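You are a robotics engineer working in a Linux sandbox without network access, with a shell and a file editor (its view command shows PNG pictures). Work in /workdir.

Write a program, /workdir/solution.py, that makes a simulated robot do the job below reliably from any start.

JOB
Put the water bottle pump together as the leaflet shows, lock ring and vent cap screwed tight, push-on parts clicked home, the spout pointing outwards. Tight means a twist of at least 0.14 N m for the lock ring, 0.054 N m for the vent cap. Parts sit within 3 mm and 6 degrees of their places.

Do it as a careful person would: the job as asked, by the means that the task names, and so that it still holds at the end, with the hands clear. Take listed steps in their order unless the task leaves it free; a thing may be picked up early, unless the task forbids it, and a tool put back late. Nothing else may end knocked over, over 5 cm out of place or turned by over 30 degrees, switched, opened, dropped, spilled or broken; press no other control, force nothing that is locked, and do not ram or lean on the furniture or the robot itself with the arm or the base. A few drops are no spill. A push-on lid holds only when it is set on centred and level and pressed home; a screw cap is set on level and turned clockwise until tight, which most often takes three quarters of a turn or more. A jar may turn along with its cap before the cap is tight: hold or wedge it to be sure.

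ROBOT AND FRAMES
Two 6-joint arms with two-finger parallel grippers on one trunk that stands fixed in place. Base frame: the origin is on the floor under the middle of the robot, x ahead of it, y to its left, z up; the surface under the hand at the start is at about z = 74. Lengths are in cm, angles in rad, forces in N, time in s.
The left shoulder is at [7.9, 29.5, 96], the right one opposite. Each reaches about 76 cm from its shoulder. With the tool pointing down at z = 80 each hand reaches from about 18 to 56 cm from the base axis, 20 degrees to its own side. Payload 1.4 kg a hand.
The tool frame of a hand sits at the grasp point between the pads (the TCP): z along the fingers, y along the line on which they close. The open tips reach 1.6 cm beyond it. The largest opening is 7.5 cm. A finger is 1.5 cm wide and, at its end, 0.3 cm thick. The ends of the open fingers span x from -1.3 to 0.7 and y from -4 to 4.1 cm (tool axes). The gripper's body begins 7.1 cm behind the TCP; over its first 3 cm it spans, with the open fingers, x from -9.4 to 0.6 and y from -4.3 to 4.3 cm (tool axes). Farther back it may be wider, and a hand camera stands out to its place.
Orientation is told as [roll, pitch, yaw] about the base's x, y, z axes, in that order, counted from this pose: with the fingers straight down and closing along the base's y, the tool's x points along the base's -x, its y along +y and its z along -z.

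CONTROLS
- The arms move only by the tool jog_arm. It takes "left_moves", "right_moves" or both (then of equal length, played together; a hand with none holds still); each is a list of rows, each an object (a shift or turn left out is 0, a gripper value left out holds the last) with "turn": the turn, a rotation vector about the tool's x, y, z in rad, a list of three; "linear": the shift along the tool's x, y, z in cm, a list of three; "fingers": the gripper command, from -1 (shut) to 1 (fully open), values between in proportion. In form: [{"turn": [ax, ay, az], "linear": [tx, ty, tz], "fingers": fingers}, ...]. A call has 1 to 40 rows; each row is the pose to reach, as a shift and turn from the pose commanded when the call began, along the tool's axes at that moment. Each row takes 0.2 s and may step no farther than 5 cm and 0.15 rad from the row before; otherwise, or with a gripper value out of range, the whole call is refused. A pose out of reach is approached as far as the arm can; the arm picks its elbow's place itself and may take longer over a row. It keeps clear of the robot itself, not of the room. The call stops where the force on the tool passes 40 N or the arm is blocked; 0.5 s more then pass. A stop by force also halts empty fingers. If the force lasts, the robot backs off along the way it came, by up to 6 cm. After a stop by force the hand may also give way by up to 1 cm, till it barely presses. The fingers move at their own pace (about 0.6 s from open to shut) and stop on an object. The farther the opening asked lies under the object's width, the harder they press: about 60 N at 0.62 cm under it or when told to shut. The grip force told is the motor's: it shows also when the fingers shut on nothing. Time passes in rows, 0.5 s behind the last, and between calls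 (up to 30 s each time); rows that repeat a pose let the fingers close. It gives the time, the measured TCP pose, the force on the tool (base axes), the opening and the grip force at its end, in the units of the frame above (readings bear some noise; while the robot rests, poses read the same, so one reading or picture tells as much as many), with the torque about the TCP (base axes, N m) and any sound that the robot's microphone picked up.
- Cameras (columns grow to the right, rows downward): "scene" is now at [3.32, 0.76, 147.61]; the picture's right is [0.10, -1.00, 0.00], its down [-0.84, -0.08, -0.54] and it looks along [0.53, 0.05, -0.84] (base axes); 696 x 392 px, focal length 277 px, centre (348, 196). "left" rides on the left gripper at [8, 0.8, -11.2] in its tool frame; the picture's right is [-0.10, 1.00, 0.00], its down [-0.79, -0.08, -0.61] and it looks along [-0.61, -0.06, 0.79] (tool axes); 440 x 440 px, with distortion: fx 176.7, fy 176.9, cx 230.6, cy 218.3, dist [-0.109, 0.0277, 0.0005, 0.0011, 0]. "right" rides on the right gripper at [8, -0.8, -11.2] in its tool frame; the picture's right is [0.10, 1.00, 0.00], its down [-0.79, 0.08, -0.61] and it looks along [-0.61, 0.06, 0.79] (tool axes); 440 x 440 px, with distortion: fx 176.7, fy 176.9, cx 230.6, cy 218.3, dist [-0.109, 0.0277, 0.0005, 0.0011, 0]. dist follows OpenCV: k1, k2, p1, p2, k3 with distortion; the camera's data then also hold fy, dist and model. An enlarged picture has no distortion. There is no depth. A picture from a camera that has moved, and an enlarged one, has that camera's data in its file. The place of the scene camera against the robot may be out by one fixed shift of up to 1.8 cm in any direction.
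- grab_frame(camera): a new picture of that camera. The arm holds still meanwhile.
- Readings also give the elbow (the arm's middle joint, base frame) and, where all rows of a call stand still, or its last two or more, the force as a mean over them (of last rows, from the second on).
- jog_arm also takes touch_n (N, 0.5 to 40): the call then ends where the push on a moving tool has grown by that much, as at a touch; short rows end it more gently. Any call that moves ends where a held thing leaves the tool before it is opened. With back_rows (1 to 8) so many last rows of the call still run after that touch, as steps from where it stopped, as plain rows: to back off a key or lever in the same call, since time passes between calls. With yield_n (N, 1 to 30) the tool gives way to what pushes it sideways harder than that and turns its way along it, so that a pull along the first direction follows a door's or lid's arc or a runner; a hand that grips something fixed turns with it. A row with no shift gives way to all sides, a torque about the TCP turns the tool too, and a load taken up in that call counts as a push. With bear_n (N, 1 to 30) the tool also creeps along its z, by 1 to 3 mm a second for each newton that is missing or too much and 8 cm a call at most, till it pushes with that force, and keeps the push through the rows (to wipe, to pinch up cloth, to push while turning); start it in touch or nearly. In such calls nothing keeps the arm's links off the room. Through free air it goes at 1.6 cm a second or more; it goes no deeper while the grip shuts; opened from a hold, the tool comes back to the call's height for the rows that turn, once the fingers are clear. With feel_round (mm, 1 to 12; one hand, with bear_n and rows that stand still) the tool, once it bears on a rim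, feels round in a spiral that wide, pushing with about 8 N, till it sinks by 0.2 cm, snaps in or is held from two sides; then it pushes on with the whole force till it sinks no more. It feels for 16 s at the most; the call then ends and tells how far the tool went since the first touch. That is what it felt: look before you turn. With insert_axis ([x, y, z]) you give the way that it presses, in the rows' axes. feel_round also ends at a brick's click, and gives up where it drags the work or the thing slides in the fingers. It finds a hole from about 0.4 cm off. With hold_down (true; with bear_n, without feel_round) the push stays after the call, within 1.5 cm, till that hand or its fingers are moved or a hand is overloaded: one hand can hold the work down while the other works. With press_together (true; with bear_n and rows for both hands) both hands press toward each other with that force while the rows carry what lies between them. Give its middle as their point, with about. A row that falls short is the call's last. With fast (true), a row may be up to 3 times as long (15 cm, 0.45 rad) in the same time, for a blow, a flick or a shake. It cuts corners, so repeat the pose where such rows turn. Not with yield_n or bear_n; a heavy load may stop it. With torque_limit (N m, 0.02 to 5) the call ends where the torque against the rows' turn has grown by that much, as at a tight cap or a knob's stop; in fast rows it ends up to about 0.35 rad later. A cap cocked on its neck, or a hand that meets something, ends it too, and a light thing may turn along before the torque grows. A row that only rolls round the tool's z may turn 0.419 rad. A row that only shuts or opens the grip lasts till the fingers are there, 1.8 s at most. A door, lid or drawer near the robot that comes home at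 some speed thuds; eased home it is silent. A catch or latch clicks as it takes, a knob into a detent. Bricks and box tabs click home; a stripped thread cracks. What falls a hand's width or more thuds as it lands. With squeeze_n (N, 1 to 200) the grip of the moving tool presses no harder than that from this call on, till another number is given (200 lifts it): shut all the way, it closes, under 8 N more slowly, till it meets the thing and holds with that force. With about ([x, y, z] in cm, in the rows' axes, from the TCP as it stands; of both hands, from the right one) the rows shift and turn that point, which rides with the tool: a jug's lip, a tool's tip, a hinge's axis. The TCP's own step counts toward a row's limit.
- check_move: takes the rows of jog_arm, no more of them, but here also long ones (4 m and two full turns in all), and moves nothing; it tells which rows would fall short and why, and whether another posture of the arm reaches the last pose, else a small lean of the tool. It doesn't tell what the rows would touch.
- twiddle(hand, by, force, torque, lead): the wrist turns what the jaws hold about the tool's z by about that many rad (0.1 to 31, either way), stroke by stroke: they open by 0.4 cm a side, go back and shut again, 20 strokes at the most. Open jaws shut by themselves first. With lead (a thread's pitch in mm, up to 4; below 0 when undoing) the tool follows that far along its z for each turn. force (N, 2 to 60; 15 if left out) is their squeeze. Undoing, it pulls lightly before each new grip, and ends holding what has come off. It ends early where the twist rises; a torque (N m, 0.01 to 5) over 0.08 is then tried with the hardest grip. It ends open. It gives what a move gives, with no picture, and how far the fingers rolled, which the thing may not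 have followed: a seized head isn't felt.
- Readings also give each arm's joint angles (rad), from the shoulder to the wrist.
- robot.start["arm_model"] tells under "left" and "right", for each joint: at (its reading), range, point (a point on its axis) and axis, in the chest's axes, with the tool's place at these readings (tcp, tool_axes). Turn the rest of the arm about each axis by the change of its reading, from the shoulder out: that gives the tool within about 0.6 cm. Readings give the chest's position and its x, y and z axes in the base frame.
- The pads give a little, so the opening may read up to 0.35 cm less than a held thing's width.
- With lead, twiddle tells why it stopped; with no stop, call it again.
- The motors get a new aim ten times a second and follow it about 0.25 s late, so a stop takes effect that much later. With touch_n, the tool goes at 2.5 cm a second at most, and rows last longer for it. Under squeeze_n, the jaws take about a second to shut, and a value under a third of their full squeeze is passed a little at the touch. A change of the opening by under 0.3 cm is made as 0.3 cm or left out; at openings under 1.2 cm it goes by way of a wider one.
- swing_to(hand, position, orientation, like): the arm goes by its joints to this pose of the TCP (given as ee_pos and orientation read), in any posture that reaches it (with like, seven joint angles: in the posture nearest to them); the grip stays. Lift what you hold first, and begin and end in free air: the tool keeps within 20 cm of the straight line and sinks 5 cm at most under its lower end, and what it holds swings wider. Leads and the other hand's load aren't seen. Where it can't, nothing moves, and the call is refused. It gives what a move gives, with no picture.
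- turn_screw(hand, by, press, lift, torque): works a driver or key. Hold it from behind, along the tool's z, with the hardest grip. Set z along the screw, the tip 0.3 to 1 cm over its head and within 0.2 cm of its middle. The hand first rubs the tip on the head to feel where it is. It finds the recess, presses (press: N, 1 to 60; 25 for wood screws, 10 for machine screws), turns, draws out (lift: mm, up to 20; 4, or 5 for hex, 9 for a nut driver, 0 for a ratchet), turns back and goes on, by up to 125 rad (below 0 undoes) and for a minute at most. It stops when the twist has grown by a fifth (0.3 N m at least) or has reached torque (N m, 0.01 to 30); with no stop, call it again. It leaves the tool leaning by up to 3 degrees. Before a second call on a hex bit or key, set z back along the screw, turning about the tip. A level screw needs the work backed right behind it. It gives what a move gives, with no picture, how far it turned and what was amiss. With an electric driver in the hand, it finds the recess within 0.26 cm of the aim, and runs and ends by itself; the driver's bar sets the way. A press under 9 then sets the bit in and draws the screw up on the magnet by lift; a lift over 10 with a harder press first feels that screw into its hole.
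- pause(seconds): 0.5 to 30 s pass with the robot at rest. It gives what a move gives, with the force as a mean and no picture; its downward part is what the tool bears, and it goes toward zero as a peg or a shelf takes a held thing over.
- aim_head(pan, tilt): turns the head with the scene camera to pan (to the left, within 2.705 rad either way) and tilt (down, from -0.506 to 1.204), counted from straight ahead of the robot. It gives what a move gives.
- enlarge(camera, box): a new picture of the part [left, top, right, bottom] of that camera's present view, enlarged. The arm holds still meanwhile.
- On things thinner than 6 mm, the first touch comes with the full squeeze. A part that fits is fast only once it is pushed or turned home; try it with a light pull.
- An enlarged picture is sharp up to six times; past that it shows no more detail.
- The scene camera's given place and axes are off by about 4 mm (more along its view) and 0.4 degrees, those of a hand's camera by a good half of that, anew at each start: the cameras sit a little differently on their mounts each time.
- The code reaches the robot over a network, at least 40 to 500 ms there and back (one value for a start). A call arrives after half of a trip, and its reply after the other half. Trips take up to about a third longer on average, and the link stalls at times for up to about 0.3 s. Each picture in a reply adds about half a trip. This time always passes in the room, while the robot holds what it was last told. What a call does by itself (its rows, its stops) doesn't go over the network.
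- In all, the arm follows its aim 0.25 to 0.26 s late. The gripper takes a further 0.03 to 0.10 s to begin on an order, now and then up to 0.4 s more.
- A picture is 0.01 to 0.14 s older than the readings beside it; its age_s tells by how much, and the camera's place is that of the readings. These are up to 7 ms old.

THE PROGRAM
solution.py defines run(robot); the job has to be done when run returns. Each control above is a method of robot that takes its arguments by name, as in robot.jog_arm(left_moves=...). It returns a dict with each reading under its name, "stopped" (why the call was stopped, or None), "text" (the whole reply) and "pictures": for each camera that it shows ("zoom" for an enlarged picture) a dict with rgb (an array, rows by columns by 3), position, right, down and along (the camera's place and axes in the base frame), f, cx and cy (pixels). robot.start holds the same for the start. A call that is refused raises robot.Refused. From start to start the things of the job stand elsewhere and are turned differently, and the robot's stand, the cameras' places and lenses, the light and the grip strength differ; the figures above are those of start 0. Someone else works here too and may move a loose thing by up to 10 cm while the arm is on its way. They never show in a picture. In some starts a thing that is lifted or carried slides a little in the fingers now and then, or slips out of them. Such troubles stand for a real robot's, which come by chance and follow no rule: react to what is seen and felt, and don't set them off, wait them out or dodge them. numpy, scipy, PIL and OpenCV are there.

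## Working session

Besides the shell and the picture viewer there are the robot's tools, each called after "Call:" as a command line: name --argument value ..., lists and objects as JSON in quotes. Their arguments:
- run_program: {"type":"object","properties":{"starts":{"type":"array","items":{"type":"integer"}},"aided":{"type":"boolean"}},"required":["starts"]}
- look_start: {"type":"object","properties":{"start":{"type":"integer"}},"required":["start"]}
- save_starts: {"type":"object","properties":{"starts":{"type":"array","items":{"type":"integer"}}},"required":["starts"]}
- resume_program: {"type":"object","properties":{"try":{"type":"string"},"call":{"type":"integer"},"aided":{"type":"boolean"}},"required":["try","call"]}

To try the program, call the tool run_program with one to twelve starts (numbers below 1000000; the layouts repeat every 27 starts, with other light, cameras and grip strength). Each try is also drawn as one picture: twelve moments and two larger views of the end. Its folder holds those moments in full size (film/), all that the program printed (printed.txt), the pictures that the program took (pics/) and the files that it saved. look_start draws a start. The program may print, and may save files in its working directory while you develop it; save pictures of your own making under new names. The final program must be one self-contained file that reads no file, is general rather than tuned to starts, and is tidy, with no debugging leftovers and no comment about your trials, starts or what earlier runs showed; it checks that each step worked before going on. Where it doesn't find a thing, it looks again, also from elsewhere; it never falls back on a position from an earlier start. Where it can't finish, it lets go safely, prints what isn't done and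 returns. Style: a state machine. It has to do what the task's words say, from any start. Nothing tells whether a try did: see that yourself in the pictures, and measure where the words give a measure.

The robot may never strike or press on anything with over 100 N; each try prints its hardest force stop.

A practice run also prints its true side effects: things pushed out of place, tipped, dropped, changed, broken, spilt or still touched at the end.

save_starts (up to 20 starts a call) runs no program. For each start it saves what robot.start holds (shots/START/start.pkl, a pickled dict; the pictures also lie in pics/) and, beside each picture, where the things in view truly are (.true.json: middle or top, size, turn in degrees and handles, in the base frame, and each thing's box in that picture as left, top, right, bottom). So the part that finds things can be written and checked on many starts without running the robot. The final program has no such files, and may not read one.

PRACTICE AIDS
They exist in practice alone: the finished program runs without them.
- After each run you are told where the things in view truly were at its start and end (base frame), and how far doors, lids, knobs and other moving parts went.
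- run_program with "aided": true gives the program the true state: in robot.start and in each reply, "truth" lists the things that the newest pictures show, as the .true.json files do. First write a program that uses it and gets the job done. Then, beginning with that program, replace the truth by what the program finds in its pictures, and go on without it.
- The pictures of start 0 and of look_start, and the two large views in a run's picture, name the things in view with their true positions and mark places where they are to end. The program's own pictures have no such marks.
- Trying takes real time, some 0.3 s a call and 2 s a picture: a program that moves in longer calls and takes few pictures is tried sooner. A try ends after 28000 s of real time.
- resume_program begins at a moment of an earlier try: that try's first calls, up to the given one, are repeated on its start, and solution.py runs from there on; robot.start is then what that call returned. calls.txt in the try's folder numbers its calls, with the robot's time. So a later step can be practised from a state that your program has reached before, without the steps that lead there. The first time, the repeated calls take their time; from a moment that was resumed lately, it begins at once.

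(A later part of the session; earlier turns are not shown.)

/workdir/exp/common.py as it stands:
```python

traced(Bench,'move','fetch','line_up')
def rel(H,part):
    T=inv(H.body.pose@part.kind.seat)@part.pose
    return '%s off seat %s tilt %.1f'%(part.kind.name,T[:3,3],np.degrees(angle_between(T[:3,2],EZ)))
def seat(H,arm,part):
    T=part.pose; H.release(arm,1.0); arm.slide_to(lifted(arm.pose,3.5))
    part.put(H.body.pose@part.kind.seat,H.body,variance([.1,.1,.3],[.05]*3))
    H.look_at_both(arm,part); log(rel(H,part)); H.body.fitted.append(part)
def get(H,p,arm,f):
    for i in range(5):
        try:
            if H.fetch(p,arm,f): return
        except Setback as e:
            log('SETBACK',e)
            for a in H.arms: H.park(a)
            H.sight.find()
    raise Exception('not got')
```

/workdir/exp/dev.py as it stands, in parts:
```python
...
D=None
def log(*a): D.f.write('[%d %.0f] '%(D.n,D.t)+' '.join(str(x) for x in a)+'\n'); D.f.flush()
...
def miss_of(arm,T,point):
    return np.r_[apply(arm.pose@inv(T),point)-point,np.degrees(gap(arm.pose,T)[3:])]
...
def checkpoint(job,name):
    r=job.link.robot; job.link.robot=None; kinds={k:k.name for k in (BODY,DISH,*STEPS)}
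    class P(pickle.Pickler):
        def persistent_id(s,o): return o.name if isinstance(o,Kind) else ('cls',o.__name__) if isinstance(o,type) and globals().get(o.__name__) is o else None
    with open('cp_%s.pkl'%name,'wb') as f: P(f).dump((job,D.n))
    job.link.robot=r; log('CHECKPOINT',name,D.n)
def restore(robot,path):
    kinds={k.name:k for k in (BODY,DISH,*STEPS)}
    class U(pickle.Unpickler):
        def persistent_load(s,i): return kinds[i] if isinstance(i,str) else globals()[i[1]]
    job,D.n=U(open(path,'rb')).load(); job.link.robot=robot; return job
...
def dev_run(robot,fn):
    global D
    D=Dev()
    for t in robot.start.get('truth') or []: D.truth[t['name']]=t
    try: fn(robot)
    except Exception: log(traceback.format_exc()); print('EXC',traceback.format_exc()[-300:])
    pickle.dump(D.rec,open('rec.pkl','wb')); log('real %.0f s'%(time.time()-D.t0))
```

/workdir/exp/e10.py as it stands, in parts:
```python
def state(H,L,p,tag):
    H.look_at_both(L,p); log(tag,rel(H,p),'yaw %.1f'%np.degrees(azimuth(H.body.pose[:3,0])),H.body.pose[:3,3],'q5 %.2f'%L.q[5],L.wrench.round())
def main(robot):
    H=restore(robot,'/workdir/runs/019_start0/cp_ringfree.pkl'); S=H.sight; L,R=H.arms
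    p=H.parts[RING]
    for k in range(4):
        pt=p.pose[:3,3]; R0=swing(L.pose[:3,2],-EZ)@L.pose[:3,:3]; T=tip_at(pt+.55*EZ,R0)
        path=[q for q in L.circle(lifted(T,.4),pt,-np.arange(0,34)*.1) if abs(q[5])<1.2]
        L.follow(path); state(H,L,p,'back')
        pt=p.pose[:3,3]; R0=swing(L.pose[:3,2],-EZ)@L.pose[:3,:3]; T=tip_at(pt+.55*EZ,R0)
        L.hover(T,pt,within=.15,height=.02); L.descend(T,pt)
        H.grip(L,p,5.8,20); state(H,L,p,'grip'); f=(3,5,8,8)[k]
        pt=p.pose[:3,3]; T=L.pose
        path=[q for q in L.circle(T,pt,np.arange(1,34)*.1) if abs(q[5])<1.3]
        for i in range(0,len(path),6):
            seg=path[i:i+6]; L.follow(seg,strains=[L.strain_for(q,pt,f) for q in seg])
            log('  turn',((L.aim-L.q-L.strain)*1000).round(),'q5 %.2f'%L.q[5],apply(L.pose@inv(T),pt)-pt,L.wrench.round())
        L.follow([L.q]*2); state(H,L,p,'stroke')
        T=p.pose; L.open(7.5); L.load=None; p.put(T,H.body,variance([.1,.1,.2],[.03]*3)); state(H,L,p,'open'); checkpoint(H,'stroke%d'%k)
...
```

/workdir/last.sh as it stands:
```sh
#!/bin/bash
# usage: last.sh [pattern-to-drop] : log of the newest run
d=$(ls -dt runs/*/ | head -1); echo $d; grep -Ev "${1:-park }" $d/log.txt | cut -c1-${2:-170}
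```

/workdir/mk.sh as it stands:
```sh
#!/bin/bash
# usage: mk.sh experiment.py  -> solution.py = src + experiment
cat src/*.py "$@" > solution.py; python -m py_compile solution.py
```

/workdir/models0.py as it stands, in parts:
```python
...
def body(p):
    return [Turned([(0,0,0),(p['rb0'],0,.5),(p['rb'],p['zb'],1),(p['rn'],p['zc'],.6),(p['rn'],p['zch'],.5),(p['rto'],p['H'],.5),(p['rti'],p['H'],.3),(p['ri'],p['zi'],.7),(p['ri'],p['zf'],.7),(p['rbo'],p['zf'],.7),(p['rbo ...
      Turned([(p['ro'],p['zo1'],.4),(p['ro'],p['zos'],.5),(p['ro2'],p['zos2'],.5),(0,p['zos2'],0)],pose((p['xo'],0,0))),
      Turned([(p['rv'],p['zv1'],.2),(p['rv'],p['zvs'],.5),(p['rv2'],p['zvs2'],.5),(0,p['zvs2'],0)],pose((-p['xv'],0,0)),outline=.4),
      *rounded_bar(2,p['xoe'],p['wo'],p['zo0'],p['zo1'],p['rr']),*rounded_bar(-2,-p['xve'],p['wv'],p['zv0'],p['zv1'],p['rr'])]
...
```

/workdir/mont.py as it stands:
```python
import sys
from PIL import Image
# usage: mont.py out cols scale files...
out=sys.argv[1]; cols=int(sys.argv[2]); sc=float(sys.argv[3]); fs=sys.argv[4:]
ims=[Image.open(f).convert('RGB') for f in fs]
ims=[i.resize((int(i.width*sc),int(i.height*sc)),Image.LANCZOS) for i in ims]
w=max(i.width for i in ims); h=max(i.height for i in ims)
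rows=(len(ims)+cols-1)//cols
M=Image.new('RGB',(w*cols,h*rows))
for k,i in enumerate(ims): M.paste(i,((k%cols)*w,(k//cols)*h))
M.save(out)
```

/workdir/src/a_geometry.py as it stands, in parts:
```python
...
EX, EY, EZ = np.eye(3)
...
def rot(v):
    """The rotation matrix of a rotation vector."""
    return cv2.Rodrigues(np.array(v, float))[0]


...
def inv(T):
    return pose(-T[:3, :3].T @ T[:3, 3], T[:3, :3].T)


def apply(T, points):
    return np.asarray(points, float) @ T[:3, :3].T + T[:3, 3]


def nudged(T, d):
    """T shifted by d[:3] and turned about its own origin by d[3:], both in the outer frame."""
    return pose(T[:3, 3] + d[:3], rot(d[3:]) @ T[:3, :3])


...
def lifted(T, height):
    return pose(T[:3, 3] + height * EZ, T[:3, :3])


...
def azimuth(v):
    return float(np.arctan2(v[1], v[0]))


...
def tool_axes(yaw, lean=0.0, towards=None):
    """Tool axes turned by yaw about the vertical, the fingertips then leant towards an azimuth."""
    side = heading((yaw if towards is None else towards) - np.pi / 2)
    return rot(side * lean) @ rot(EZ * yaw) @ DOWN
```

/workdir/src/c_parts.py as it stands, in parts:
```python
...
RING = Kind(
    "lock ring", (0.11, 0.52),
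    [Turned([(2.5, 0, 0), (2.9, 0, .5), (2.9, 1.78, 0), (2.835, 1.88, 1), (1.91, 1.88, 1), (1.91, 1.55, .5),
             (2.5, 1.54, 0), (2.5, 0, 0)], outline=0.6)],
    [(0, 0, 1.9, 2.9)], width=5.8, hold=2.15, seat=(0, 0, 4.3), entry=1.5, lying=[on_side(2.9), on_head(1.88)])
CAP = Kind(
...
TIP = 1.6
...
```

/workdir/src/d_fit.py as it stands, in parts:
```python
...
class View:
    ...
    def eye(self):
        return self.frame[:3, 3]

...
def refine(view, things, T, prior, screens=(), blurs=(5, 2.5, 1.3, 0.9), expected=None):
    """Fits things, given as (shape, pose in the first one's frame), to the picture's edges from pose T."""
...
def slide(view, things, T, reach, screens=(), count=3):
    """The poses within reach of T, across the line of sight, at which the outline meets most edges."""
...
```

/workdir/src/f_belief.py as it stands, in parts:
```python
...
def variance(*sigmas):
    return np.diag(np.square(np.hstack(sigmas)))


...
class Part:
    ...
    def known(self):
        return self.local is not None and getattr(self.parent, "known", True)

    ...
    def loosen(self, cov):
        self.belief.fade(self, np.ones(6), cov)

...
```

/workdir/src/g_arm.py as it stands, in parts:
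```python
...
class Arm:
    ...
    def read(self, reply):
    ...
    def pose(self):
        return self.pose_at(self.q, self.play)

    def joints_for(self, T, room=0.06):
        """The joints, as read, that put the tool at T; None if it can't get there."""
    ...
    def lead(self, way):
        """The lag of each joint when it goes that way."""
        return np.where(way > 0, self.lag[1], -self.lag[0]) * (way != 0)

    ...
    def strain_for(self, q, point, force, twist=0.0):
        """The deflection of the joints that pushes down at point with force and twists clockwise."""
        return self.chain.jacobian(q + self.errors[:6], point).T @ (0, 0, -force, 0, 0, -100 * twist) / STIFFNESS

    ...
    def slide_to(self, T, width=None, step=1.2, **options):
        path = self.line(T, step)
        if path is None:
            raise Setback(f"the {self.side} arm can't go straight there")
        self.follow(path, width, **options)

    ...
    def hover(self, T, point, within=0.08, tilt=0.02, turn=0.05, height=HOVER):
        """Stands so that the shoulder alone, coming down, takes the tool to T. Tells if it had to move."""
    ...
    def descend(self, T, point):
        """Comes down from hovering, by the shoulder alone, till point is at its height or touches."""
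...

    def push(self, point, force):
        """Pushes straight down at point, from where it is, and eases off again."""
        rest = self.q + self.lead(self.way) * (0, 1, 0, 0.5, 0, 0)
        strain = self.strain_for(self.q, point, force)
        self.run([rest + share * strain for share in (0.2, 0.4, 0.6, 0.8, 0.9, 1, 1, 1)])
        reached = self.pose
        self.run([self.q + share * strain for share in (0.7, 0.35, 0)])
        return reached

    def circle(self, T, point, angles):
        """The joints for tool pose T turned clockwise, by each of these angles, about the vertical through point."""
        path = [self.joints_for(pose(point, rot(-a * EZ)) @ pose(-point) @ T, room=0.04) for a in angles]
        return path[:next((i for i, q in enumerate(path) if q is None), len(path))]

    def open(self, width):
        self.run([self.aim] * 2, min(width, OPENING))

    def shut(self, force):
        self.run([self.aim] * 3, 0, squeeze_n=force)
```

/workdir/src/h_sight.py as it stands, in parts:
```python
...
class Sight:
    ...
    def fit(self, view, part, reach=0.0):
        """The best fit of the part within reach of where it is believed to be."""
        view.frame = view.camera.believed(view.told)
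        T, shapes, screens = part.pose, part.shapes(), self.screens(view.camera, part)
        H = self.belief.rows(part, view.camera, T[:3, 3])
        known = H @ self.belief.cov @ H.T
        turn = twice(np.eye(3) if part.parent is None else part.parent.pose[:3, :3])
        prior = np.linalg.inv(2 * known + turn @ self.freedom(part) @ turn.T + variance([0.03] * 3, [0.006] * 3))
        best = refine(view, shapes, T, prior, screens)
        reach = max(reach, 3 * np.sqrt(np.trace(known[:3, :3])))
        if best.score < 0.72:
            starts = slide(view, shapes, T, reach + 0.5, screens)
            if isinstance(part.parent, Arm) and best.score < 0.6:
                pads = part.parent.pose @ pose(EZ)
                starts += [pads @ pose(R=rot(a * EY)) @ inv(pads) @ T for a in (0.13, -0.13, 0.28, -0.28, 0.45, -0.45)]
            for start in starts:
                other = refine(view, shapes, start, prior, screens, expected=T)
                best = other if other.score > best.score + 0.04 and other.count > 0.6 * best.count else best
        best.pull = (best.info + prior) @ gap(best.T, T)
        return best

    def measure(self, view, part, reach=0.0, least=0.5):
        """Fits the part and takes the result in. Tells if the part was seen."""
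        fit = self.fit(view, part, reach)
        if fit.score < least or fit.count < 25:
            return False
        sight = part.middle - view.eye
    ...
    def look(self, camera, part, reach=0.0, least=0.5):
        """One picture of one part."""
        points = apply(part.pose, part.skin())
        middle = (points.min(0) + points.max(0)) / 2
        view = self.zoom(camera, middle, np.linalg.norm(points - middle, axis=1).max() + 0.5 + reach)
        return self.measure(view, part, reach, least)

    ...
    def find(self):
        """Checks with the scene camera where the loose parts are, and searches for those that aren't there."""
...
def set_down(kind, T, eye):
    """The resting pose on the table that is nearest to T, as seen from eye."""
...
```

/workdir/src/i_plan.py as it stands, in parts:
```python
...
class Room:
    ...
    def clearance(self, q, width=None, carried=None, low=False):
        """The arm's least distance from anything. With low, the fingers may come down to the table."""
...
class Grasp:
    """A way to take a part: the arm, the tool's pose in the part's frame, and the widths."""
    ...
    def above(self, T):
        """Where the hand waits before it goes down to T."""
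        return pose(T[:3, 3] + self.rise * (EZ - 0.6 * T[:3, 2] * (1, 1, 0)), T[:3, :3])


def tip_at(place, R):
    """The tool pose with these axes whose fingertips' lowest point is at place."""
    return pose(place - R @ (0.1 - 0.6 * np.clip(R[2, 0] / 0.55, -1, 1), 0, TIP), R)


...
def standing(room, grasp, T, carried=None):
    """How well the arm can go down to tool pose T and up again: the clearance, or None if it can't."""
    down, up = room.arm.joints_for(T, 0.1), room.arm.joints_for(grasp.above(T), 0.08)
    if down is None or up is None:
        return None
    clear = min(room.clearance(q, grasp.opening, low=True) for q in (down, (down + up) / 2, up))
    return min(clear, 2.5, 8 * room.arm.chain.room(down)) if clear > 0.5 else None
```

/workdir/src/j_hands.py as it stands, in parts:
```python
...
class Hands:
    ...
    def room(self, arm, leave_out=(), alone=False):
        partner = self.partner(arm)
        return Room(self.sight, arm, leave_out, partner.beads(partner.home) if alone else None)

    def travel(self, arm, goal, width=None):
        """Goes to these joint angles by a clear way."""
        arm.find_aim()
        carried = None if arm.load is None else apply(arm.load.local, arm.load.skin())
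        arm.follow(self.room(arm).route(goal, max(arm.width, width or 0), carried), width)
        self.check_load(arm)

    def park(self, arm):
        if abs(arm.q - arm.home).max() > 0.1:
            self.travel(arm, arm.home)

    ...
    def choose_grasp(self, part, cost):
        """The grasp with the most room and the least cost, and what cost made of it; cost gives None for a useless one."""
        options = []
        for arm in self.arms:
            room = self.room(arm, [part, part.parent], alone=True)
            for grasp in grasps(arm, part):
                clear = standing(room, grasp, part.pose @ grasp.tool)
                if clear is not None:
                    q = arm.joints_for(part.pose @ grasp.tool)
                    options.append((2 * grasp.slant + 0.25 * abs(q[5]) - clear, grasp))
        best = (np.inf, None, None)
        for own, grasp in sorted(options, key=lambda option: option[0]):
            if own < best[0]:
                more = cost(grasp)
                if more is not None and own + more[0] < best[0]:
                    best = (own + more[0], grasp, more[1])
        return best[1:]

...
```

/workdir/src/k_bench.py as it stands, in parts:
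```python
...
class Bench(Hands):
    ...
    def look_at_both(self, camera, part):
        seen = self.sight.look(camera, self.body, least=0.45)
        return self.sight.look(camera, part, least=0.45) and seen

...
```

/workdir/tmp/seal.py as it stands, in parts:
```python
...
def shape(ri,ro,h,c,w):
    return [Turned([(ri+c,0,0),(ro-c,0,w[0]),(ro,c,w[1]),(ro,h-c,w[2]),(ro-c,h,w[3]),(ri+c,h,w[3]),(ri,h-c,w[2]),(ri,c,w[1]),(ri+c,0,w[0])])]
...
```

```bash
cd /workdir && ./last.sh 'park |fit#|CHECK'
```

```text
runs/020_start0/
[340 400] back lock ring off seat [ 0.05 -0.01  1.06] tilt 0.2 yaw -160.6 [37.12 10.74 73.99] q5 1.16 [ 7. -4. -1. 14.  4. -5.]
[342 404]   hover l 2 calls; miss [ 0.   -0.03 -0.01] [-0.1 -0.4 -1.9] up 20 lag [  8  18  10 -13 -13  13]
[343 406]   descend [-0.13  0.07 -0.25  0.14  0.63  1.94] F [-2.  2.  2. 13.  5. -3.]
[346 408] grip lock ring off seat [ 0.1  -0.01  1.06] tilt 0.4 yaw -160.6 [37.12 10.74 73.99] q5 1.18 [-5.  3.  3.  6. -8.  0.]
[347 410]   turn [ 10.  22. -16.  22.  17. -38.] q5 0.65 [-0.02 -0.08 -0.07] [-7.  4.  4. -7. -4.  8.]
[348 412]   turn [  8.  23. -19.  23.  16. -36.] q5 0.12 [-0.2  -0.09 -0.06] [ -7.   4.   3. -16.   7.  11.]
[349 414]   turn [  8. -33.  19. -34.  15. -41.] q5 -0.42 [-0.08 -0.2  -0.06] [ 8. -4.  2. -2. 12.  9.]
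[350 416]   turn [  3. -31.  15. -28.  13. -37.] q5 -0.97 [-0.15 -0.31 -0.07] [ 7. -6.  2. 15. 25. 14.]
[351 417]   turn [  6. -30.  14. -30.  -8. -38.] q5 -1.26 [-0.26 -0.28 -0.1 ] [ 6. -5.  2.  9. 13. 13.]
[354 418] stroke lock ring off seat [-0.08 -0.06  1.03] tilt 0.8 yaw -161.6 [36.74 10.55 74.  ] q5 -1.27 [ 6. -4. -1.  7.  9. -1.]
[357 419] open lock ring off seat [-0.07 -0.06  1.02] tilt 0.7 yaw -161.4 [36.75 10.56 74.  ] q5 -1.27 [ 4. -2. -2. 13.  9.  3.]
[360 426] back lock ring off seat [ 0.   -0.01  0.9 ] tilt 0.2 yaw -161.7 [36.73 10.57 74.  ] q5 1.09 [ 8. -4. -1. 10.  9. -7.]
[362 430]   hover l 2 calls; miss [0.01 0.06 0.01] [-0.2 -0.4 -1.9] up 21 lag [ 4 24  6 -6 -6  8]
[363 431]   descend [-0.08 -0.05 -0.1   0.25  0.58  1.78] F [-1.  2.  2.  3.  2. -8.]
[366 434] grip lock ring off seat [0.07 0.02 0.92] tilt 0.4 yaw -161.7 [36.73 10.55 74.  ] q5 1.11 [-3.  2.  3.  1. -5. -5.]
[367 436]   turn [ 11.  28. -21.  30.  18. -38.] q5 0.59 [ 0.08  0.01 -0.13] [-6.  3.  5. -5. 15.  7.]
[368 438]   turn [  9.  24. -16.  25.  16. -35.] q5 0.05 [-0.09 -0.   -0.14] [ -4.   4.   4. -16.  16.   7.]
[369 440]   turn [  8. -29.  10. -20.  17. -35.] q5 -0.49 [ 0.   -0.1  -0.12] [ 7. -4.  3.  6. 32. 11.]
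[370 441]   turn [  6. -33.  13. -22.  17. -35.] q5 -1.04 [-0.04 -0.08 -0.16] [ 6. -5.  3. 17. 24. 12.]
[371 442]   turn [  5. -35.  15. -24.  17. -34.] q5 -1.23 [-0.04 -0.09 -0.18] [ 5. -5.  4.  8. 20. 14.]
[374 443] stroke lock ring off seat [-0.04 -0.05  0.89] tilt 0.7 yaw -162.0 [36.69 10.55 74.  ] q5 -1.25 [ 4. -4. -2. -1.  9.  6.]
[377 445] open lock ring off seat [-0.06 -0.06  0.87] tilt 0.7 yaw -157.4 [36.67 10.53 74.  ] q5 -1.25 [ 6. -4. -2.  3. 10.  5.]
[380 451] back lock ring off seat [ 0.03 -0.01  0.75] tilt 0.2 yaw -157.2 [36.69 10.54 74.  ] q5 1.11 [ 8. -4. -1. 11. 11. -7.]
[381 454]   hover l 1 calls; miss [ 0.1  -0.05 -0.06] [-0.1 -0.7 -1.8] up 18 lag [  8  28   9  -7 -11  15]
[383 456]   descend [-0.43  0.13 -0.53  0.53  1.69  1.83] F [-4.  2.  3.  9. -7. -9.]
[386 458] grip lock ring off seat [ 0.07 -0.    0.81] tilt 0.5 yaw -154.4 [36.47 10.75 74.  ] q5 1.13 [ -3.   2.   3.   3. -10.  -6.]
[387 461]   turn [ 12.  28. -19.  34.  17. -28.] q5 0.60 [ 0.05  0.02 -0.17] [ -6.   5.  10. -10.  18.  12.]
[388 462]   turn [ 11.  22.   7. -17.  18. -34.] q5 0.07 [ 0.05 -0.09 -0.18] [ -1.   2.  11. -15.  23.   7.]
[389 464]   turn [ 11. -30.   9. -16.  21. -31.] q5 -0.47 [ 0.12 -0.18 -0.05] [ 8. -4.  6.  1. 43.  7.]
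[390 466]   turn [  7. -31.   9. -14.  22. -36.] q5 -1.02 [ 0.05 -0.23 -0.07] [ 5. -5.  6.  2. 31. 11.]
[391 467]   turn [  5. -34.  13. -18.  21. -34.] q5 -1.22 [-0.   -0.24 -0.12] [ 5. -4.  6. 11. 37. 11.]
[394 468] stroke lock ring off seat [-0.05 -0.05  0.73] tilt 1.1 yaw -149.6 [36.33 10.64 74.  ] q5 -1.23 [ 6. -4. -2. -5. 17.  1.]
[397 469] open lock ring off seat [-0.06 -0.05  0.7 ] tilt 0.6 yaw -147.3 [36.35 10.65 74.  ] q5 -1.23 [ 4. -4. -3.  3.  8.  4.]
[400 476] back lock ring off seat [-0.01 -0.02  0.63] tilt 0.2 yaw -148.0 [36.36 10.65 74.  ] q5 1.13 [ 8. -5. -2. 18.  8. -5.]
[403 483]   hover l 3 calls; miss [-0.04  0.06  0.03] [-0.  -0.5 -1.8] up 18 lag [  6  18  11 -12 -13  10]
[404 484]   descend [-0.01 -0.07 -0.13  0.    0.55  1.85] F [-0.  1.  4.  8.  4. -7.]
[407 486] grip lock ring off seat [ 0.05 -0.    0.66] tilt 0.5 yaw -147.9 [36.37 10.64 74.  ] q5 1.15 [-1.  1.  4. 10.  1. -4.]
[408 488]   turn [ 10.  21. -16.  28.  16. -35.] q5 0.62 [-0.    0.03 -0.11] [ -5.   3.   8. -11.   6.   9.]
[409 490]   turn [ 12.  20. -14.  30. -11. -35.] q5 0.08 [-0.07 -0.07 -0.13] [-4.  4.  7.  7.  9. 16.]
[410 492]   turn [ 10. -33.  13. -26.  22. -35.] q5 -0.45 [ 0.03 -0.12 -0.1 ] [ 6. -4.  6.  1. 27. 12.]
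[411 494]   turn [  7. -31.   8. -18.  22. -36.] q5 -1.00 [ 0.02 -0.15 -0.1 ] [ 5. -3.  6.  4. 25. 12.]
[412 495]   turn [  6. -31.   7. -18.  22. -31.] q5 -1.20 [-0.01 -0.17 -0.12] [ 6. -5.  6. 21. 32. 10.]
[415 496] stroke lock ring off seat [-0.02 -0.04  0.58] tilt 0.7 yaw -148.3 [36.33 10.64 74.01] q5 -1.21 [ 5. -4. -2. -4. 14.  0.]
[418 497] open lock ring off seat [-0.04 -0.04  0.57] tilt 0.7 yaw -142.8 [36.32 10.64 74.01] q5 -1.21 [ 8. -5. -2.  1. 14.  4.]
[418 497] real 70 s
```

```bash
cd /workdir && grep 'pump body' runs/020_start0/log.txt | cut -c1-90 | awk '{print $1,$3,$7,$8}' | tr '\n' ';'; python mont.py tmp/m.png 6 0.85 $(ls runs/020_start0/ov/*.png | awk 'NR%2==1')
```

```text
[339 fit#1 0.74 385;[345 fit#3 0.73 374;[353 fit#5 0.63 367;[356 fit#7 0.59 399;[359 fit#9 0.54 384;[365 fit#11 0.53 390;[373 fit#13 0.65 367;[376 fit#15 0.61 402;[379 fit#17 0.54 393;[385 fit#19 0.53 376;[393 fit#21 0.65 362;[396 fit#23 0.63 381;[399 fit#25 0.55 383;[406 fit#27 0.53 373;[414 fit#29 0.64 369;[417 fit#31 0.63 373;
```

View /workdir/tmp/m.png

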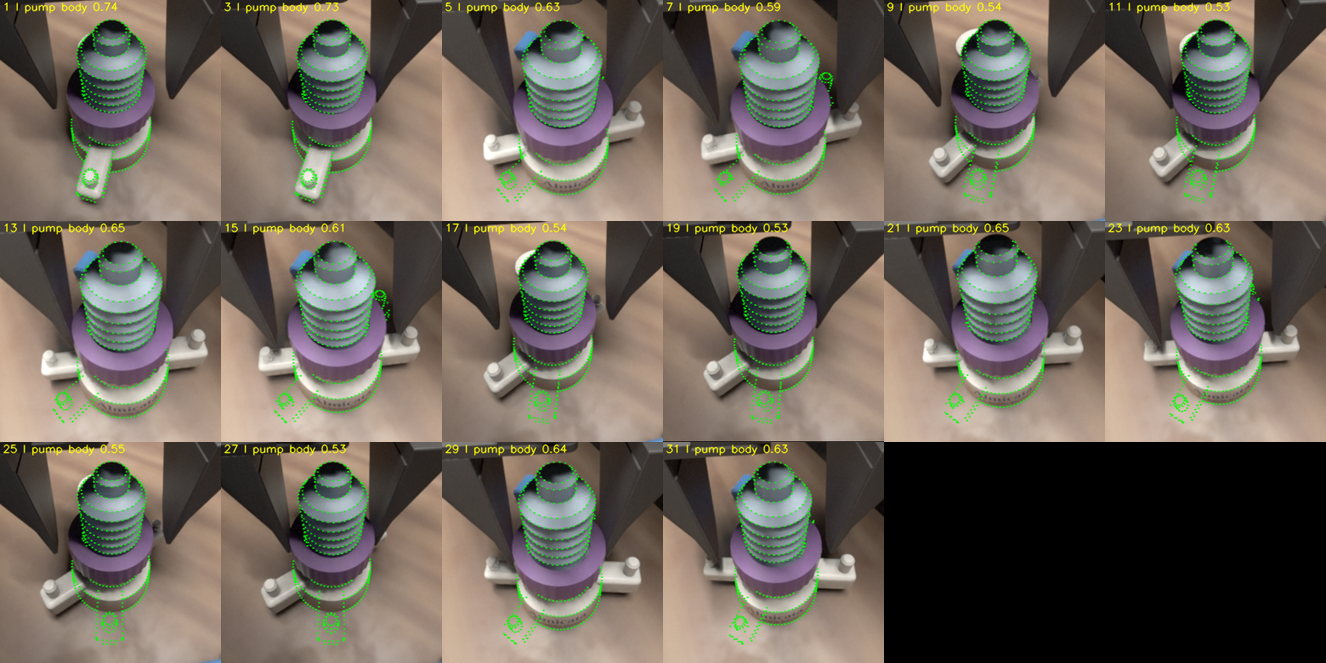

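```bash
cd /workdir && python - <<'E'
import re
s=open('src/h_sight.py').read()
s=s.replace('''        reach = max(reach, 3 * np.sqrt(np.trace(known[:3, :3])))
''','''        reach, spin = max(reach, 3 * np.sqrt(np.trace(known[:3, :3]))), min(3 * np.sqrt(known[5, 5]), np.pi)
        if spin > 0.4 and not part.kind.round:
            starts = [nudged(best.T, a * np.eye(6)[5]) for a in np.arange(-spin, spin, 0.2)]
            rough = sorted((refine(view, shapes, S, prior, screens, (4, 2), T) for S in starts), key=lambda f: -f.score)
            best = max(best, *(refine(view, shapes, f.T, prior, screens, (2, 1.3, 0.9), T) for f in rough[:4]),
                       key=lambda f: f.score)
''')
open('src/h_sight.py','w').write(s)
s=open('exp/e10.py').read()
s=s.replace("runs/019_start0/cp_ringfree","runs/020_start0/cp_stroke3").replace("(3,5,8,8)[k]","(12,12,15,20)[k]")
s=s.replace("    H.look_at_both(L,p); log(tag","    if tag in('stroke','back'): H.body.loosen(variance(.4,.4,0,0,0,1.0))\n    if tag!='grip': p.loosen(variance([0,0,.2],[0]*3))\n    H.look_at_both(L,p); log(tag")
s=s.replace("range(0,len(path),6)","range(0,len(path),4)").replace("path[i:i+6]","path[i:i+4]")
open('exp/e10.py','w').write(s)
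E
./mk.sh exp/dev.py exp/common.py exp/e10.py
```

```text
(no output)
```

Call:
resume_program --try "020_start0" --call 418

```text
start 0: the program ran to its end; ended at 618 s after 88 calls; force stops 0; side effects: none; picture: runs/021_start0/film.png
truly, at the start (base frame, cm): pump body middle [49.0, 1.4, 76.9], turned -98.0 degrees; seal ring middle [57.8, -2.6, 74.4], turned -31.0 degrees; valve ball middle [46.4, 17.2, 75.2], turned -120.0 degrees; bellows middle [34.6, 19.7, 77.6], turned 105.0 degrees; valve cage middle [47.1, 29.6, 75.3], turned 165.0 degrees; lock ring middle [50.5, -13.4, 74.9], turned 114.0 degrees; vent cap middle [42.8, -12.9, 74.8], turned 132.0 degrees; riser pipe middle [41.4, -2.6, 74.8], turned 158.0 degrees; spout middle [34.4, 1.0, 74.8], turned 129.0 degrees; press top middle [51.0, -25.9, 75.0], turned -49.0 degrees; new lamp disc middle [37.0, -50.0, 74.9], turned -90.0 degrees; small dish middle [46.4, 17.2, 74.5], turned -120.0 degrees; frosted lens middle [47.0, -47.0, 74.8], turned -90.0 degrees; spot lamp base middle [44.0, -65.0, 76.9], turned -90.0 degrees; reflector middle [55.0, -53.0, 75.2], turned -90.0 degrees; burnt lamp disc middle [33.0, -75.0, 74.9], turned -90.0 degrees
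truly, at the end (base frame, cm): pump body middle [37.0, 10.5, 76.9], turned 60.0 degrees; bellows middle [36.9, 10.3, 82.4], turned -76.0 degrees; lock ring middle [36.9, 10.3, 79.3], turned 19.0 degrees; vent cap middle [42.8, -12.9, 74.8], turned 132.0 degrees; riser pipe middle [41.4, -2.6, 74.8], turned 158.0 degrees; spout middle [34.4, 1.0, 74.8], turned 129.0 degrees; press top middle [51.0, -25.9, 75.0], turned -49.0 degrees; small dish middle [46.4, 17.2, 74.5], turned -120.0 degrees; new lamp disc middle [37.0, -50.0, 74.9], turned -90.0 degrees; frosted lens middle [47.0, -47.0, 74.8], turned -90.0 degrees; leaflet middle [72.5, 0.3, 87.3], turned -88.0 degrees; reflector middle [55.0, -53.0, 75.2], turned -90.0 degrees; spot lamp base middle [44.0, -65.0, 76.9], turned -90.0 degrees
```

```bash
cd /workdir && ./last.sh 'park |fit#|CHECK|hover|descend'
```

```text
runs/021_start0/
[421 504] back lock ring off seat [0.03 0.   0.49] tilt 0.2 yaw 151.6 [36.3  10.64 74.01] q5 1.15 [ 8. -4. -2. 10.  9. -7.]
[427 513] grip lock ring off seat [0.07 0.04 0.54] tilt 0.6 yaw 151.6 [36.28 10.66 74.01] q5 1.17 [-2.  2.  4.  7. -7. -8.]
[428 514]   turn [  9.  22. -16.  30.  14. -40.] q5 0.82 [-0.    0.07 -0.23] [-3.  3. 12. -7. 26.  9.]
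[429 516]   turn [ 11.  19. -12.  31. -14. -22.] q5 0.44 [-0.02 -0.04 -0.24] [-5.  4. 12. 11.  5. 11.]
[430 518]   turn [ 10.  17.  -9.  29.  19. -32.] q5 0.10 [ 0.02 -0.03 -0.25] [-1.  3. 10. -1. 29.  9.]
[431 519]   turn [ 10. -34.  11. -24.  21. -27.] q5 -0.26 [ 0.13 -0.09 -0.15] [ 6. -4. 10. -1. 19. 13.]
[432 521]   turn [  9. -35.  11. -21.  23. -37.] q5 -0.61 [ 0.11 -0.1  -0.17] [ 6. -4.  8. -3. 29. 14.]
[433 522]   turn [  6. -34.   6. -14.  22. -38.] q5 -0.98 [ 0.04 -0.2  -0.22] [ 6. -4.  8.  7. 24. 11.]
[434 523]   turn [  4. -37.   7. -13.  22. -40.] q5 -1.27 [ 0.   -0.23 -0.27] [ 4. -4.  8.  6.  4. 14.]
[437 524] stroke lock ring off seat [ 0.01 -0.05  0.47] tilt 0.5 yaw 151.5 [36.19 10.71 74.01] q5 -1.28 [ 6. -3. -2. -2. 10.  3.]
[440 527] open lock ring off seat [ 0.03 -0.06  0.48] tilt 0.3 yaw 151.5 [36.19 10.7  74.01] q5 -1.28 [ 5. -4. -3.  1.  5.  2.]
[443 533] back lock ring off seat [ 0.03 -0.02  0.39] tilt 0.1 yaw 151.7 [36.18 10.72 74.01] q5 1.16 [  7.  -5.  -2.  14.   8. -10.]
[448 540] grip lock ring off seat [0.04 0.05 0.42] tilt 0.6 yaw 151.6 [36.19 10.7  74.01] q5 1.19 [ -1.   1.   4.  15.   6. -10.]
[449 542]   turn [  8.  20. -16.  28.  15. -41.] q5 0.85 [-0.07  0.04 -0.27] [-4.  4. 11. -7. 25.  8.]
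[450 543]   turn [ 12.  20. -16.  34. -14. -34.] q5 0.48 [-0.06 -0.04 -0.3 ] [-4.  4. 12. 10.  3.  9.]
[451 544]   turn [ 10.  20. -17.  37.  18. -34.] q5 0.12 [-0.02 -0.   -0.32] [-3.  2. 12.  3. 24.  8.]
[452 546]   turn [ 10. -29.   2. -17.  20. -32.] q5 -0.24 [ 0.1  -0.07 -0.16] [ 6. -4.  9.  4. 28.  7.]
[453 547]   turn [  9. -29.  -2. -11.  25. -27.] q5 -0.60 [ 0.09 -0.09 -0.23] [ 3. -2. 10. -6. 18.  9.]
[454 549]   turn [  7. -36.   7. -18.  22. -41.] q5 -0.96 [ 0.05 -0.14 -0.25] [ 5. -4.  8. -4. 15. 10.]
[455 550]   turn [  7. -35.   2. -16.  17. -33.] q5 -1.26 [ 0.01  0.04 -0.29] [ 4. -3.  8. 15. 20. 12.]
[458 551] stroke lock ring off seat [ 0.02 -0.05  0.32] tilt 0.5 yaw 147.0 [36.12 10.92 74.01] q5 -1.27 [ 3. -1. -3.  1. 10.  2.]
[461 554] open lock ring off seat [ 0.03 -0.05  0.35] tilt 0.4 yaw 147.0 [36.11 10.9  74.01] q5 -1.27 [ 6. -4. -2.  4. 17.  8.]
[464 560] back lock ring off seat [ 0.04 -0.02  0.3 ] tilt 0.1 yaw 147.2 [36.12 10.92 74.01] q5 1.19 [ 8. -4. -2. 15.  9. -4.]
[470 569] grip lock ring off seat [0.04 0.06 0.31] tilt 0.6 yaw 147.2 [36.12 10.9  74.01] q5 1.21 [-1.  2.  4.  3.  6. -8.]
[471 571]   turn [  9.  20. -14.  28.  13. -38.] q5 0.86 [-0.03  0.08 -0.28] [-4.  4. 15.  6. 18. 10.]
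[472 573]   turn [ 11.  17.  -9.  28. -20. -36.] q5 0.49 [ 0.02 -0.01 -0.29] [ -6.   4.  14.  10. -11.  12.]
[473 574]   turn [ 11.  19. -12.  33. -15. -35.] q5 0.14 [-0.   -0.05 -0.29] [-5.  4. 16.  1. -5. 11.]
[474 575]   turn [  9. -33.   8. -16.  18. -37.] q5 -0.22 [ 0.12 -0.1  -0.16] [ 5. -2. 12. -8. 23. 14.]
[475 577]   turn [  8. -35.   9. -14.  21. -37.] q5 -0.58 [ 0.09 -0.17 -0.2 ] [ 5. -3. 11.  4. 16. 11.]
[476 578]   turn [  6. -35.   7. -10.  22. -33.] q5 -0.95 [ 0.05 -0.22 -0.25] [ 4. -3. 11.  1. 14. 16.]
[477 579]   turn [  6. -37.   8. -10.  24. -38.] q5 -1.23 [ 0.02 -0.23 -0.29] [ 3. -4. 10.  8. -4. 14.]
[480 580] stroke lock ring off seat [ 0.02 -0.07  0.23] tilt 0.6 yaw 145.7 [36.01 10.92 74.01] q5 -1.25 [ 5. -4. -2. -5.  5.  4.]
[483 583] open lock ring off seat [ 0.03 -0.05  0.22] tilt 0.4 yaw 145.7 [36.01 10.91 74.01] q5 -1.25 [ 4. -2. -3. -3. 13.  3.]
[486 589] back lock ring off seat [ 0.04 -0.01  0.13] tilt 0.1 yaw 146.0 [36.05 10.88 74.01] q5 1.11 [ 8. -4. -1. 11.  8. -9.]
[493 600] grip lock ring off seat [0.07 0.02 0.17] tilt 0.5 yaw 145.9 [36.04 10.91 74.01] q5 1.13 [-0.  3.  4.  5.  3. -3.]
[494 602]   turn [ 11.   9. -18.  40.  17. -37.] q5 0.78 [-0.07  0.05 -0.72] [ -3.   4.  18. -12.  30.   8.]
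[495 604]   turn [ 10.   6. -13.  38.  14. -33.] q5 0.42 [-0.04 -0.   -0.71] [ -4.   4.  18. -18.  20.  10.]
[496 605]   turn [ 11.   8. -15.  47.  17. -47.] q5 0.08 [-0.   -0.19 -0.74] [-2.  2. 19.  3. 33. 22.]
[497 607]   turn [  4. -37.  -1.  14.  34. -52.] q5 -0.27 [ 0.14 -0.89 -0.61] [ 6. -5. 14. 11. 48. 24.]
[498 609]   turn [ -1. -40.   4.  15.  51. -50.] q5 -0.64 [-0.11 -1.4  -0.64] [ 6. -5. 14. 28. 62. 21.]
[499 611]   turn [  1. -43.   8.  -2.  63. -50.] q5 -1.01 [-0.47 -1.2  -0.65] [ 3. -5. 14. 30. 35. 27.]
[500 612]   turn [  0. -41.   6. -14.  62. -35.] q5 -1.22 [-0.7  -0.98 -0.6 ] [ 5. -4. 13. 23. 55. 20.]
[503 614] stroke lock ring off seat [0.27 0.81 0.13] tilt 0.3 yaw 145.9 [36.04 10.91 74.01] q5 -1.22 [ 3. -2. -3. -7.  9.  4.]
[506 616] open lock ring off seat [0.27 0.82 0.15] tilt 0.3 yaw 143.6 [35.97 10.86 74.01] q5 -1.22 [ 3. -3. -2. -5. 12.  8.]
[506 616] real 98 s
```

```bash
cd /workdir && tail -9 runs/021_start0/log.txt | cut -c1-150; python mont.py tmp/m.png 6 0.85 $(ls runs/021_start0/ov/*.png | tail -6)
```

```text
[500 612]   turn [  0. -41.   6. -14.  62. -35.] q5 -1.22 [-0.7  -0.98 -0.6 ] [ 5. -4. 13. 23. 55. 20.]
[502 614]   fit#29 l pump body 0.27 423 [-0.18 -0.32 -0.01] [ 0.1  0.3 98.7]
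[503 614]   fit#30 l lock ring 0.84 215 [-0.02  0.23  0.46] [ 1.5 -1.  -0.1]
[503 614] stroke lock ring off seat [0.27 0.81 0.13] tilt 0.3 yaw 145.9 [36.04 10.91 74.01] q5 -1.22 [ 3. -2. -3. -7.  9.  4.]
[505 616]   fit#31 l pump body 0.31 359 [-1.05 -1.01  0.03] [-0.1 -0.5 -1.9]
[506 616]   fit#32 l lock ring 0.83 226 [-0.1  -0.02  0.01] [ 0.   0.2 -2.5]
[506 616] open lock ring off seat [0.27 0.82 0.15] tilt 0.3 yaw 143.6 [35.97 10.86 74.01] q5 -1.22 [ 3. -3. -2. -5. 12.  8.]
[506 616] CHECKPOINT stroke3 506
[506 616] real 98 s
```

View /workdir/tmp/m.png

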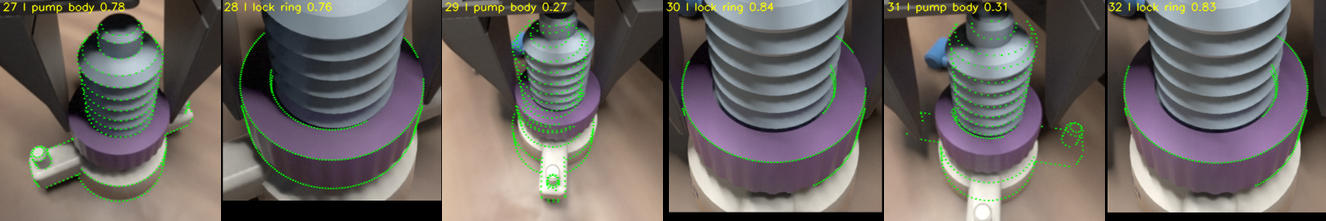

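```bash
cd /workdir && python - <<'E'
s=open('src/h_sight.py').read()
a=s.index("        best = refine(view, shapes, T, prior, screens)\n"); b=s.index("        best.pull = ")
s=s[:a]+'''        best = refine(view, shapes, T, prior, screens)
        reach, spin = max(reach, 3 * np.sqrt(np.trace(known[:3, :3]))), min(3 * np.sqrt(known[5, 5]), np.pi)
        if best.score < 0.72:
            starts = slide(view, shapes, T, reach + 0.5, screens)
            if part.parent is None:
                starts += [set_down(part.kind, start, view.eye) for start in starts]
            elif isinstance(part.parent, Arm) and best.score < 0.6:
                pads = part.parent.pose @ pose(EZ)
                starts += [pads @ pose(R=rot(a * EY)) @ inv(pads) @ T for a in (0.13, -0.13, 0.28, -0.28, 0.45, -0.45)]
            for start in starts:
                other = refine(view, shapes, start, prior, screens, expected=T)
                best = other if other.score > best.score + 0.04 and other.count > 0.6 * best.count else best
        if spin > 0.4 and not part.kind.round:
            starts = [nudged(best.T, a * np.eye(6)[5]) for a in np.arange(-spin, spin, 0.2)]
            rough = sorted((refine(view, shapes, S, prior, screens, (4, 2), T) for S in starts), key=lambda f: -f.score)
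            best = max(best, *(refine(view, shapes, f.T, prior, screens, (2, 1.3, 0.9), T) for f in rough[:4]),
                       key=lambda f: f.score)
'''+s[b:]
open('src/h_sight.py','w').write(s)
s=open('src/g_arm.py').read()
a=s.index("    def push(self"); b=s.index("    def circle")
s=s[:a]+'''    def bear(self, point, force):
        """Pushes straight down at point, from where it is, and keeps pushing."""
        rest = self.q + self.lead(self.way) * (0, 1, 0, 0.5, 0, 0)
        self.strain = self.strain_for(self.q, point, force)
        self.run([rest + share * self.strain for share in (0.2, 0.4, 0.6, 0.8, 0.9, 1, 1, 1)])

    def relax(self, width=None):
        strain, self.strain = self.strain, np.zeros(6)
        self.run([self.q + share * strain for share in (0.7, 0.35, 0)], width)

'''+s[b:]
open('src/g_arm.py','w').write(s)
s=open('src/c_parts.py').read()
s=s.replace("seat=(0, 0, 4.3), entry=1.5","seat=(0, 0, 4.36), entry=0.9")
open('src/c_parts.py','w').write(s)
E
cat > exp/e11.py <<'E'
def tr(H):
    b,r=D.truth['pump body'],D.truth['lock ring']; return 'body %d rel %d'%(b['yaw'],(r['yaw']-b['yaw'])%360)
def hold(H,arm,end,lean=.76):
    body=H.body; tool=tip_at(end*4.6*EX,tool_axes(np.pi*(end>0),lean))
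    g=Grasp(arm,body,body.pose@tool,1.76 if end>0 else 1.54,0)
    log('standing',standing(H.room(arm,[body],alone=True),g,body.pose@tool))
    H.travel(arm,arm.joints_for(g.above(body.pose@tool),.03),g.opening)
    H.sight.look(arm,body,reach=1.5)
    T=body.pose@tool; arm.slide_to(lifted(T,1.5)); arm.hover(T,apply(T,TIP*EZ),within=.25,tilt=.03)
    H.sight.look(arm,body); T=body.pose@tool; pt=apply(body.pose,end*4.6*EX)
    arm.hover(T,pt,within=.12,tilt=.03); arm.descend(T,pt); arm.bear(pt,10); log('bear',miss_of(arm,T,pt),arm.wrench.round())
    arm.shut(200); log('shut',arm.width,miss_of(arm,T,pt),arm.wrench.round())
    body.loosen(variance(.2,.2,.02,.01,.01,.04)); H.sight.look(arm,body); log('body',body.pose[:3,3],body.pose[:3,2],inv(body.pose)@arm.pose[:,3])
def main(robot):
    H=restore(robot,'/workdir/runs/021_start0/cp_stroke3.pkl'); S=H.sight; L,R=H.arms
    p=H.parts[RING]; b=H.body
    b.local[:2,3]=p.pose[:2,3]; p.local=RING.seat.copy(); b.fitted.append(p); b.loosen(variance(.4,.4,0,0,0,1.0)); S.look(L,b)
    L.slide_to(lifted(L.pose,8)); H.park(L); S.find()
    hold(H,R,-1); checkpoint(H,'held')
    yaw=azimuth(b.pose[:3,0]); room=H.room(L,[b])
    for lean in (0,-.15,-.3,-.45):
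        out=[]
        for a in (-.6,-.3,0,.3,.6):
            T=tip_at(apply(b.pose,4.9*EZ),tool_axes(yaw+a,lean)); q=L.joints_for(T); out.append(None if q is None else round(room.clearance(q,7.5),1))
        log(lean,out)
def run(robot): dev_run(robot,main)
E
./mk.sh exp/dev.py exp/common.py exp/e11.py
```

```text
(no output)
```

Call:
resume_program --try "021_start0" --call 506

```text
start 0: the program ran to its end; ended at 644 s after 19 calls; force stops 0; side effects: pump body is still touched; picture: runs/022_start0/film.png
truly, at the start (base frame, cm): pump body middle [49.0, 1.4, 76.9], turned -98.0 degrees; seal ring middle [57.8, -2.6, 74.4], turned -31.0 degrees; valve ball middle [46.4, 17.2, 75.2], turned -120.0 degrees; bellows middle [34.6, 19.7, 77.6], turned 105.0 degrees; valve cage middle [47.1, 29.6, 75.3], turned 165.0 degrees; lock ring middle [50.5, -13.4, 74.9], turned 114.0 degrees; vent cap middle [42.8, -12.9, 74.8], turned 132.0 degrees; riser pipe middle [41.4, -2.6, 74.8], turned 158.0 degrees; spout middle [34.4, 1.0, 74.8], turned 129.0 degrees; press top middle [51.0, -25.9, 75.0], turned -49.0 degrees; new lamp disc middle [37.0, -50.0, 74.9], turned -90.0 degrees; small dish middle [46.4, 17.2, 74.5], turned -120.0 degrees; frosted lens middle [47.0, -47.0, 74.8], turned -90.0 degrees; spot lamp base middle [44.0, -65.0, 76.9], turned -90.0 degrees; reflector middle [55.0, -53.0, 75.2], turned -90.0 degrees; burnt lamp disc middle [33.0, -75.0, 74.9], turned -90.0 degrees
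truly, at the end (base frame, cm): pump body middle [37.0, 10.5, 76.9], turned 59.0 degrees; bellows middle [36.9, 10.4, 82.4], turned -77.0 degrees; lock ring middle [36.9, 10.4, 79.3], turned 18.0 degrees; riser pipe middle [41.4, -2.6, 74.8], turned 158.0 degrees; spout middle [34.4, 1.0, 74.8], turned 129.0 degrees; press top middle [51.0, -25.9, 75.0], turned -49.0 degrees; small dish middle [46.4, 17.2, 74.5], turned -120.0 degrees; leaflet middle [72.5, 0.3, 87.3], turned -88.0 degrees
```

```bash
cd /workdir && ./last.sh
```

```text
runs/022_start0/
[507 0]   fit#1 l pump body 0.77 461 [-0.03 -0.05  0.  ] [ -0.2   0.3 -83.4]
[511 626]   fit#2 s pump body 0.77 653 [ 0.12  0.05 -0.05] [ 0.  -0.2  0.1]
[512 626]   fit#3 s dish 0.71 128 [-0.04 -0.1   0.09] [ 0.1 -0.3 -0.2]
[513 626]   fit#4 s vent cap 0.92 51 [ 0.01 -0.01 -0.02] [-0.  -0.1 -0. ]
[513 626]   fit#5 s riser pipe 0.83 136 [-0.01 -0.    0.  ] [ 0.4 -0.  -0. ]
[513 626]   fit#6 s spout 0.77 172 [ 0.08  0.   -0.21] [0.4 0.4 0. ]
[514 626]   fit#7 s press top 0.86 194 [-0.07  0.04  0.11] [-0.2 -0.3  0.3]
[514 626] standing 0.6056813303712225
[516 630]   fit#8 r pump body 0.79 516 [ 0.09 -0.12  0.24] [0.5 0.  0.3]
[518 635]   hover r 1 calls; miss [-0.02 -0.08  0.04] [-0.1  0.1  0.4] up 25 lag [  4  21 -13  -4  14   9]
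[519 635]   fit#9 r pump body 0.72 279 [-0.08 -0.35  0.03] [-0.3  0.   0.7]
[521 640]   hover r 2 calls; miss [-0.08  0.01  0.02] [ 0.3 -0.4  0.8] up 26 lag [  6  19 -11  -4  16  10]
[522 641]   descend [ 0.02  0.01 -0.1  -0.31  0.4  -0.97] F [-2. -4.  5. -4. 10.  7.]
[523 643] bear [-0.19 -0.06 -0.28 -0.48  0.84 -0.93] [-1. -3. 13.  8. 18.  5.]
[524 644] shut 1.54 [-0.22 -0.08 -0.29 -0.41  0.96 -0.96] [ -4.  -5.  15.  10. -10.  -2.]
[525 644]   fit#10 r pump body 0.77 125 [-0.26 -0.13 -0.19] [-0.   0.6 -0.5]
[525 644] body [35.2  10.33 74.01] [ 0.   -0.01  1.  ] [-5.13 -0.03  1.51  1.  ]
[525 644] CHECKPOINT held 525
[525 644] 0 [np.float64(-0.2), np.float64(-0.3), np.float64(-2.2), np.float64(-2.4), None]
[525 644] -0.15 [np.float64(0.4), np.float64(0.4), np.float64(-0.9), np.float64(-1.2), None]
[525 644] -0.3 [np.float64(1.0), np.float64(1.8), np.float64(1.0), np.float64(0.7), None]
[525 644] -0.45 [np.float64(1.1), np.float64(2.1), np.float64(3.0), np.float64(2.4), np.float64(1.3)]
[525 644] real 14 s
```

```bash
cd /workdir && python mont.py tmp/m.png 3 1.2 runs/022_start0/ov/00[89].png runs/022_start0/ov/010.png; python -c "
import cv2; im=cv2.imread('runs/022_start0/film.png'); print(im.shape); h=im.shape[0]; a=cv2.imread('tmp/m.png'); b=im[int(h*.6):]; import numpy as np
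w=max(a.shape[1],b.shape[1]); M=np.zeros((a.shape[0]+b.shape[0],w,3),'uint8'); M[:a.shape[0],:a.shape[1]]=a; M[a.shape[0]:,:b.shape[1]]=b; cv2.imwrite('tmp/m.png',M)"
```

```text
(1000, 1280, 3)
```

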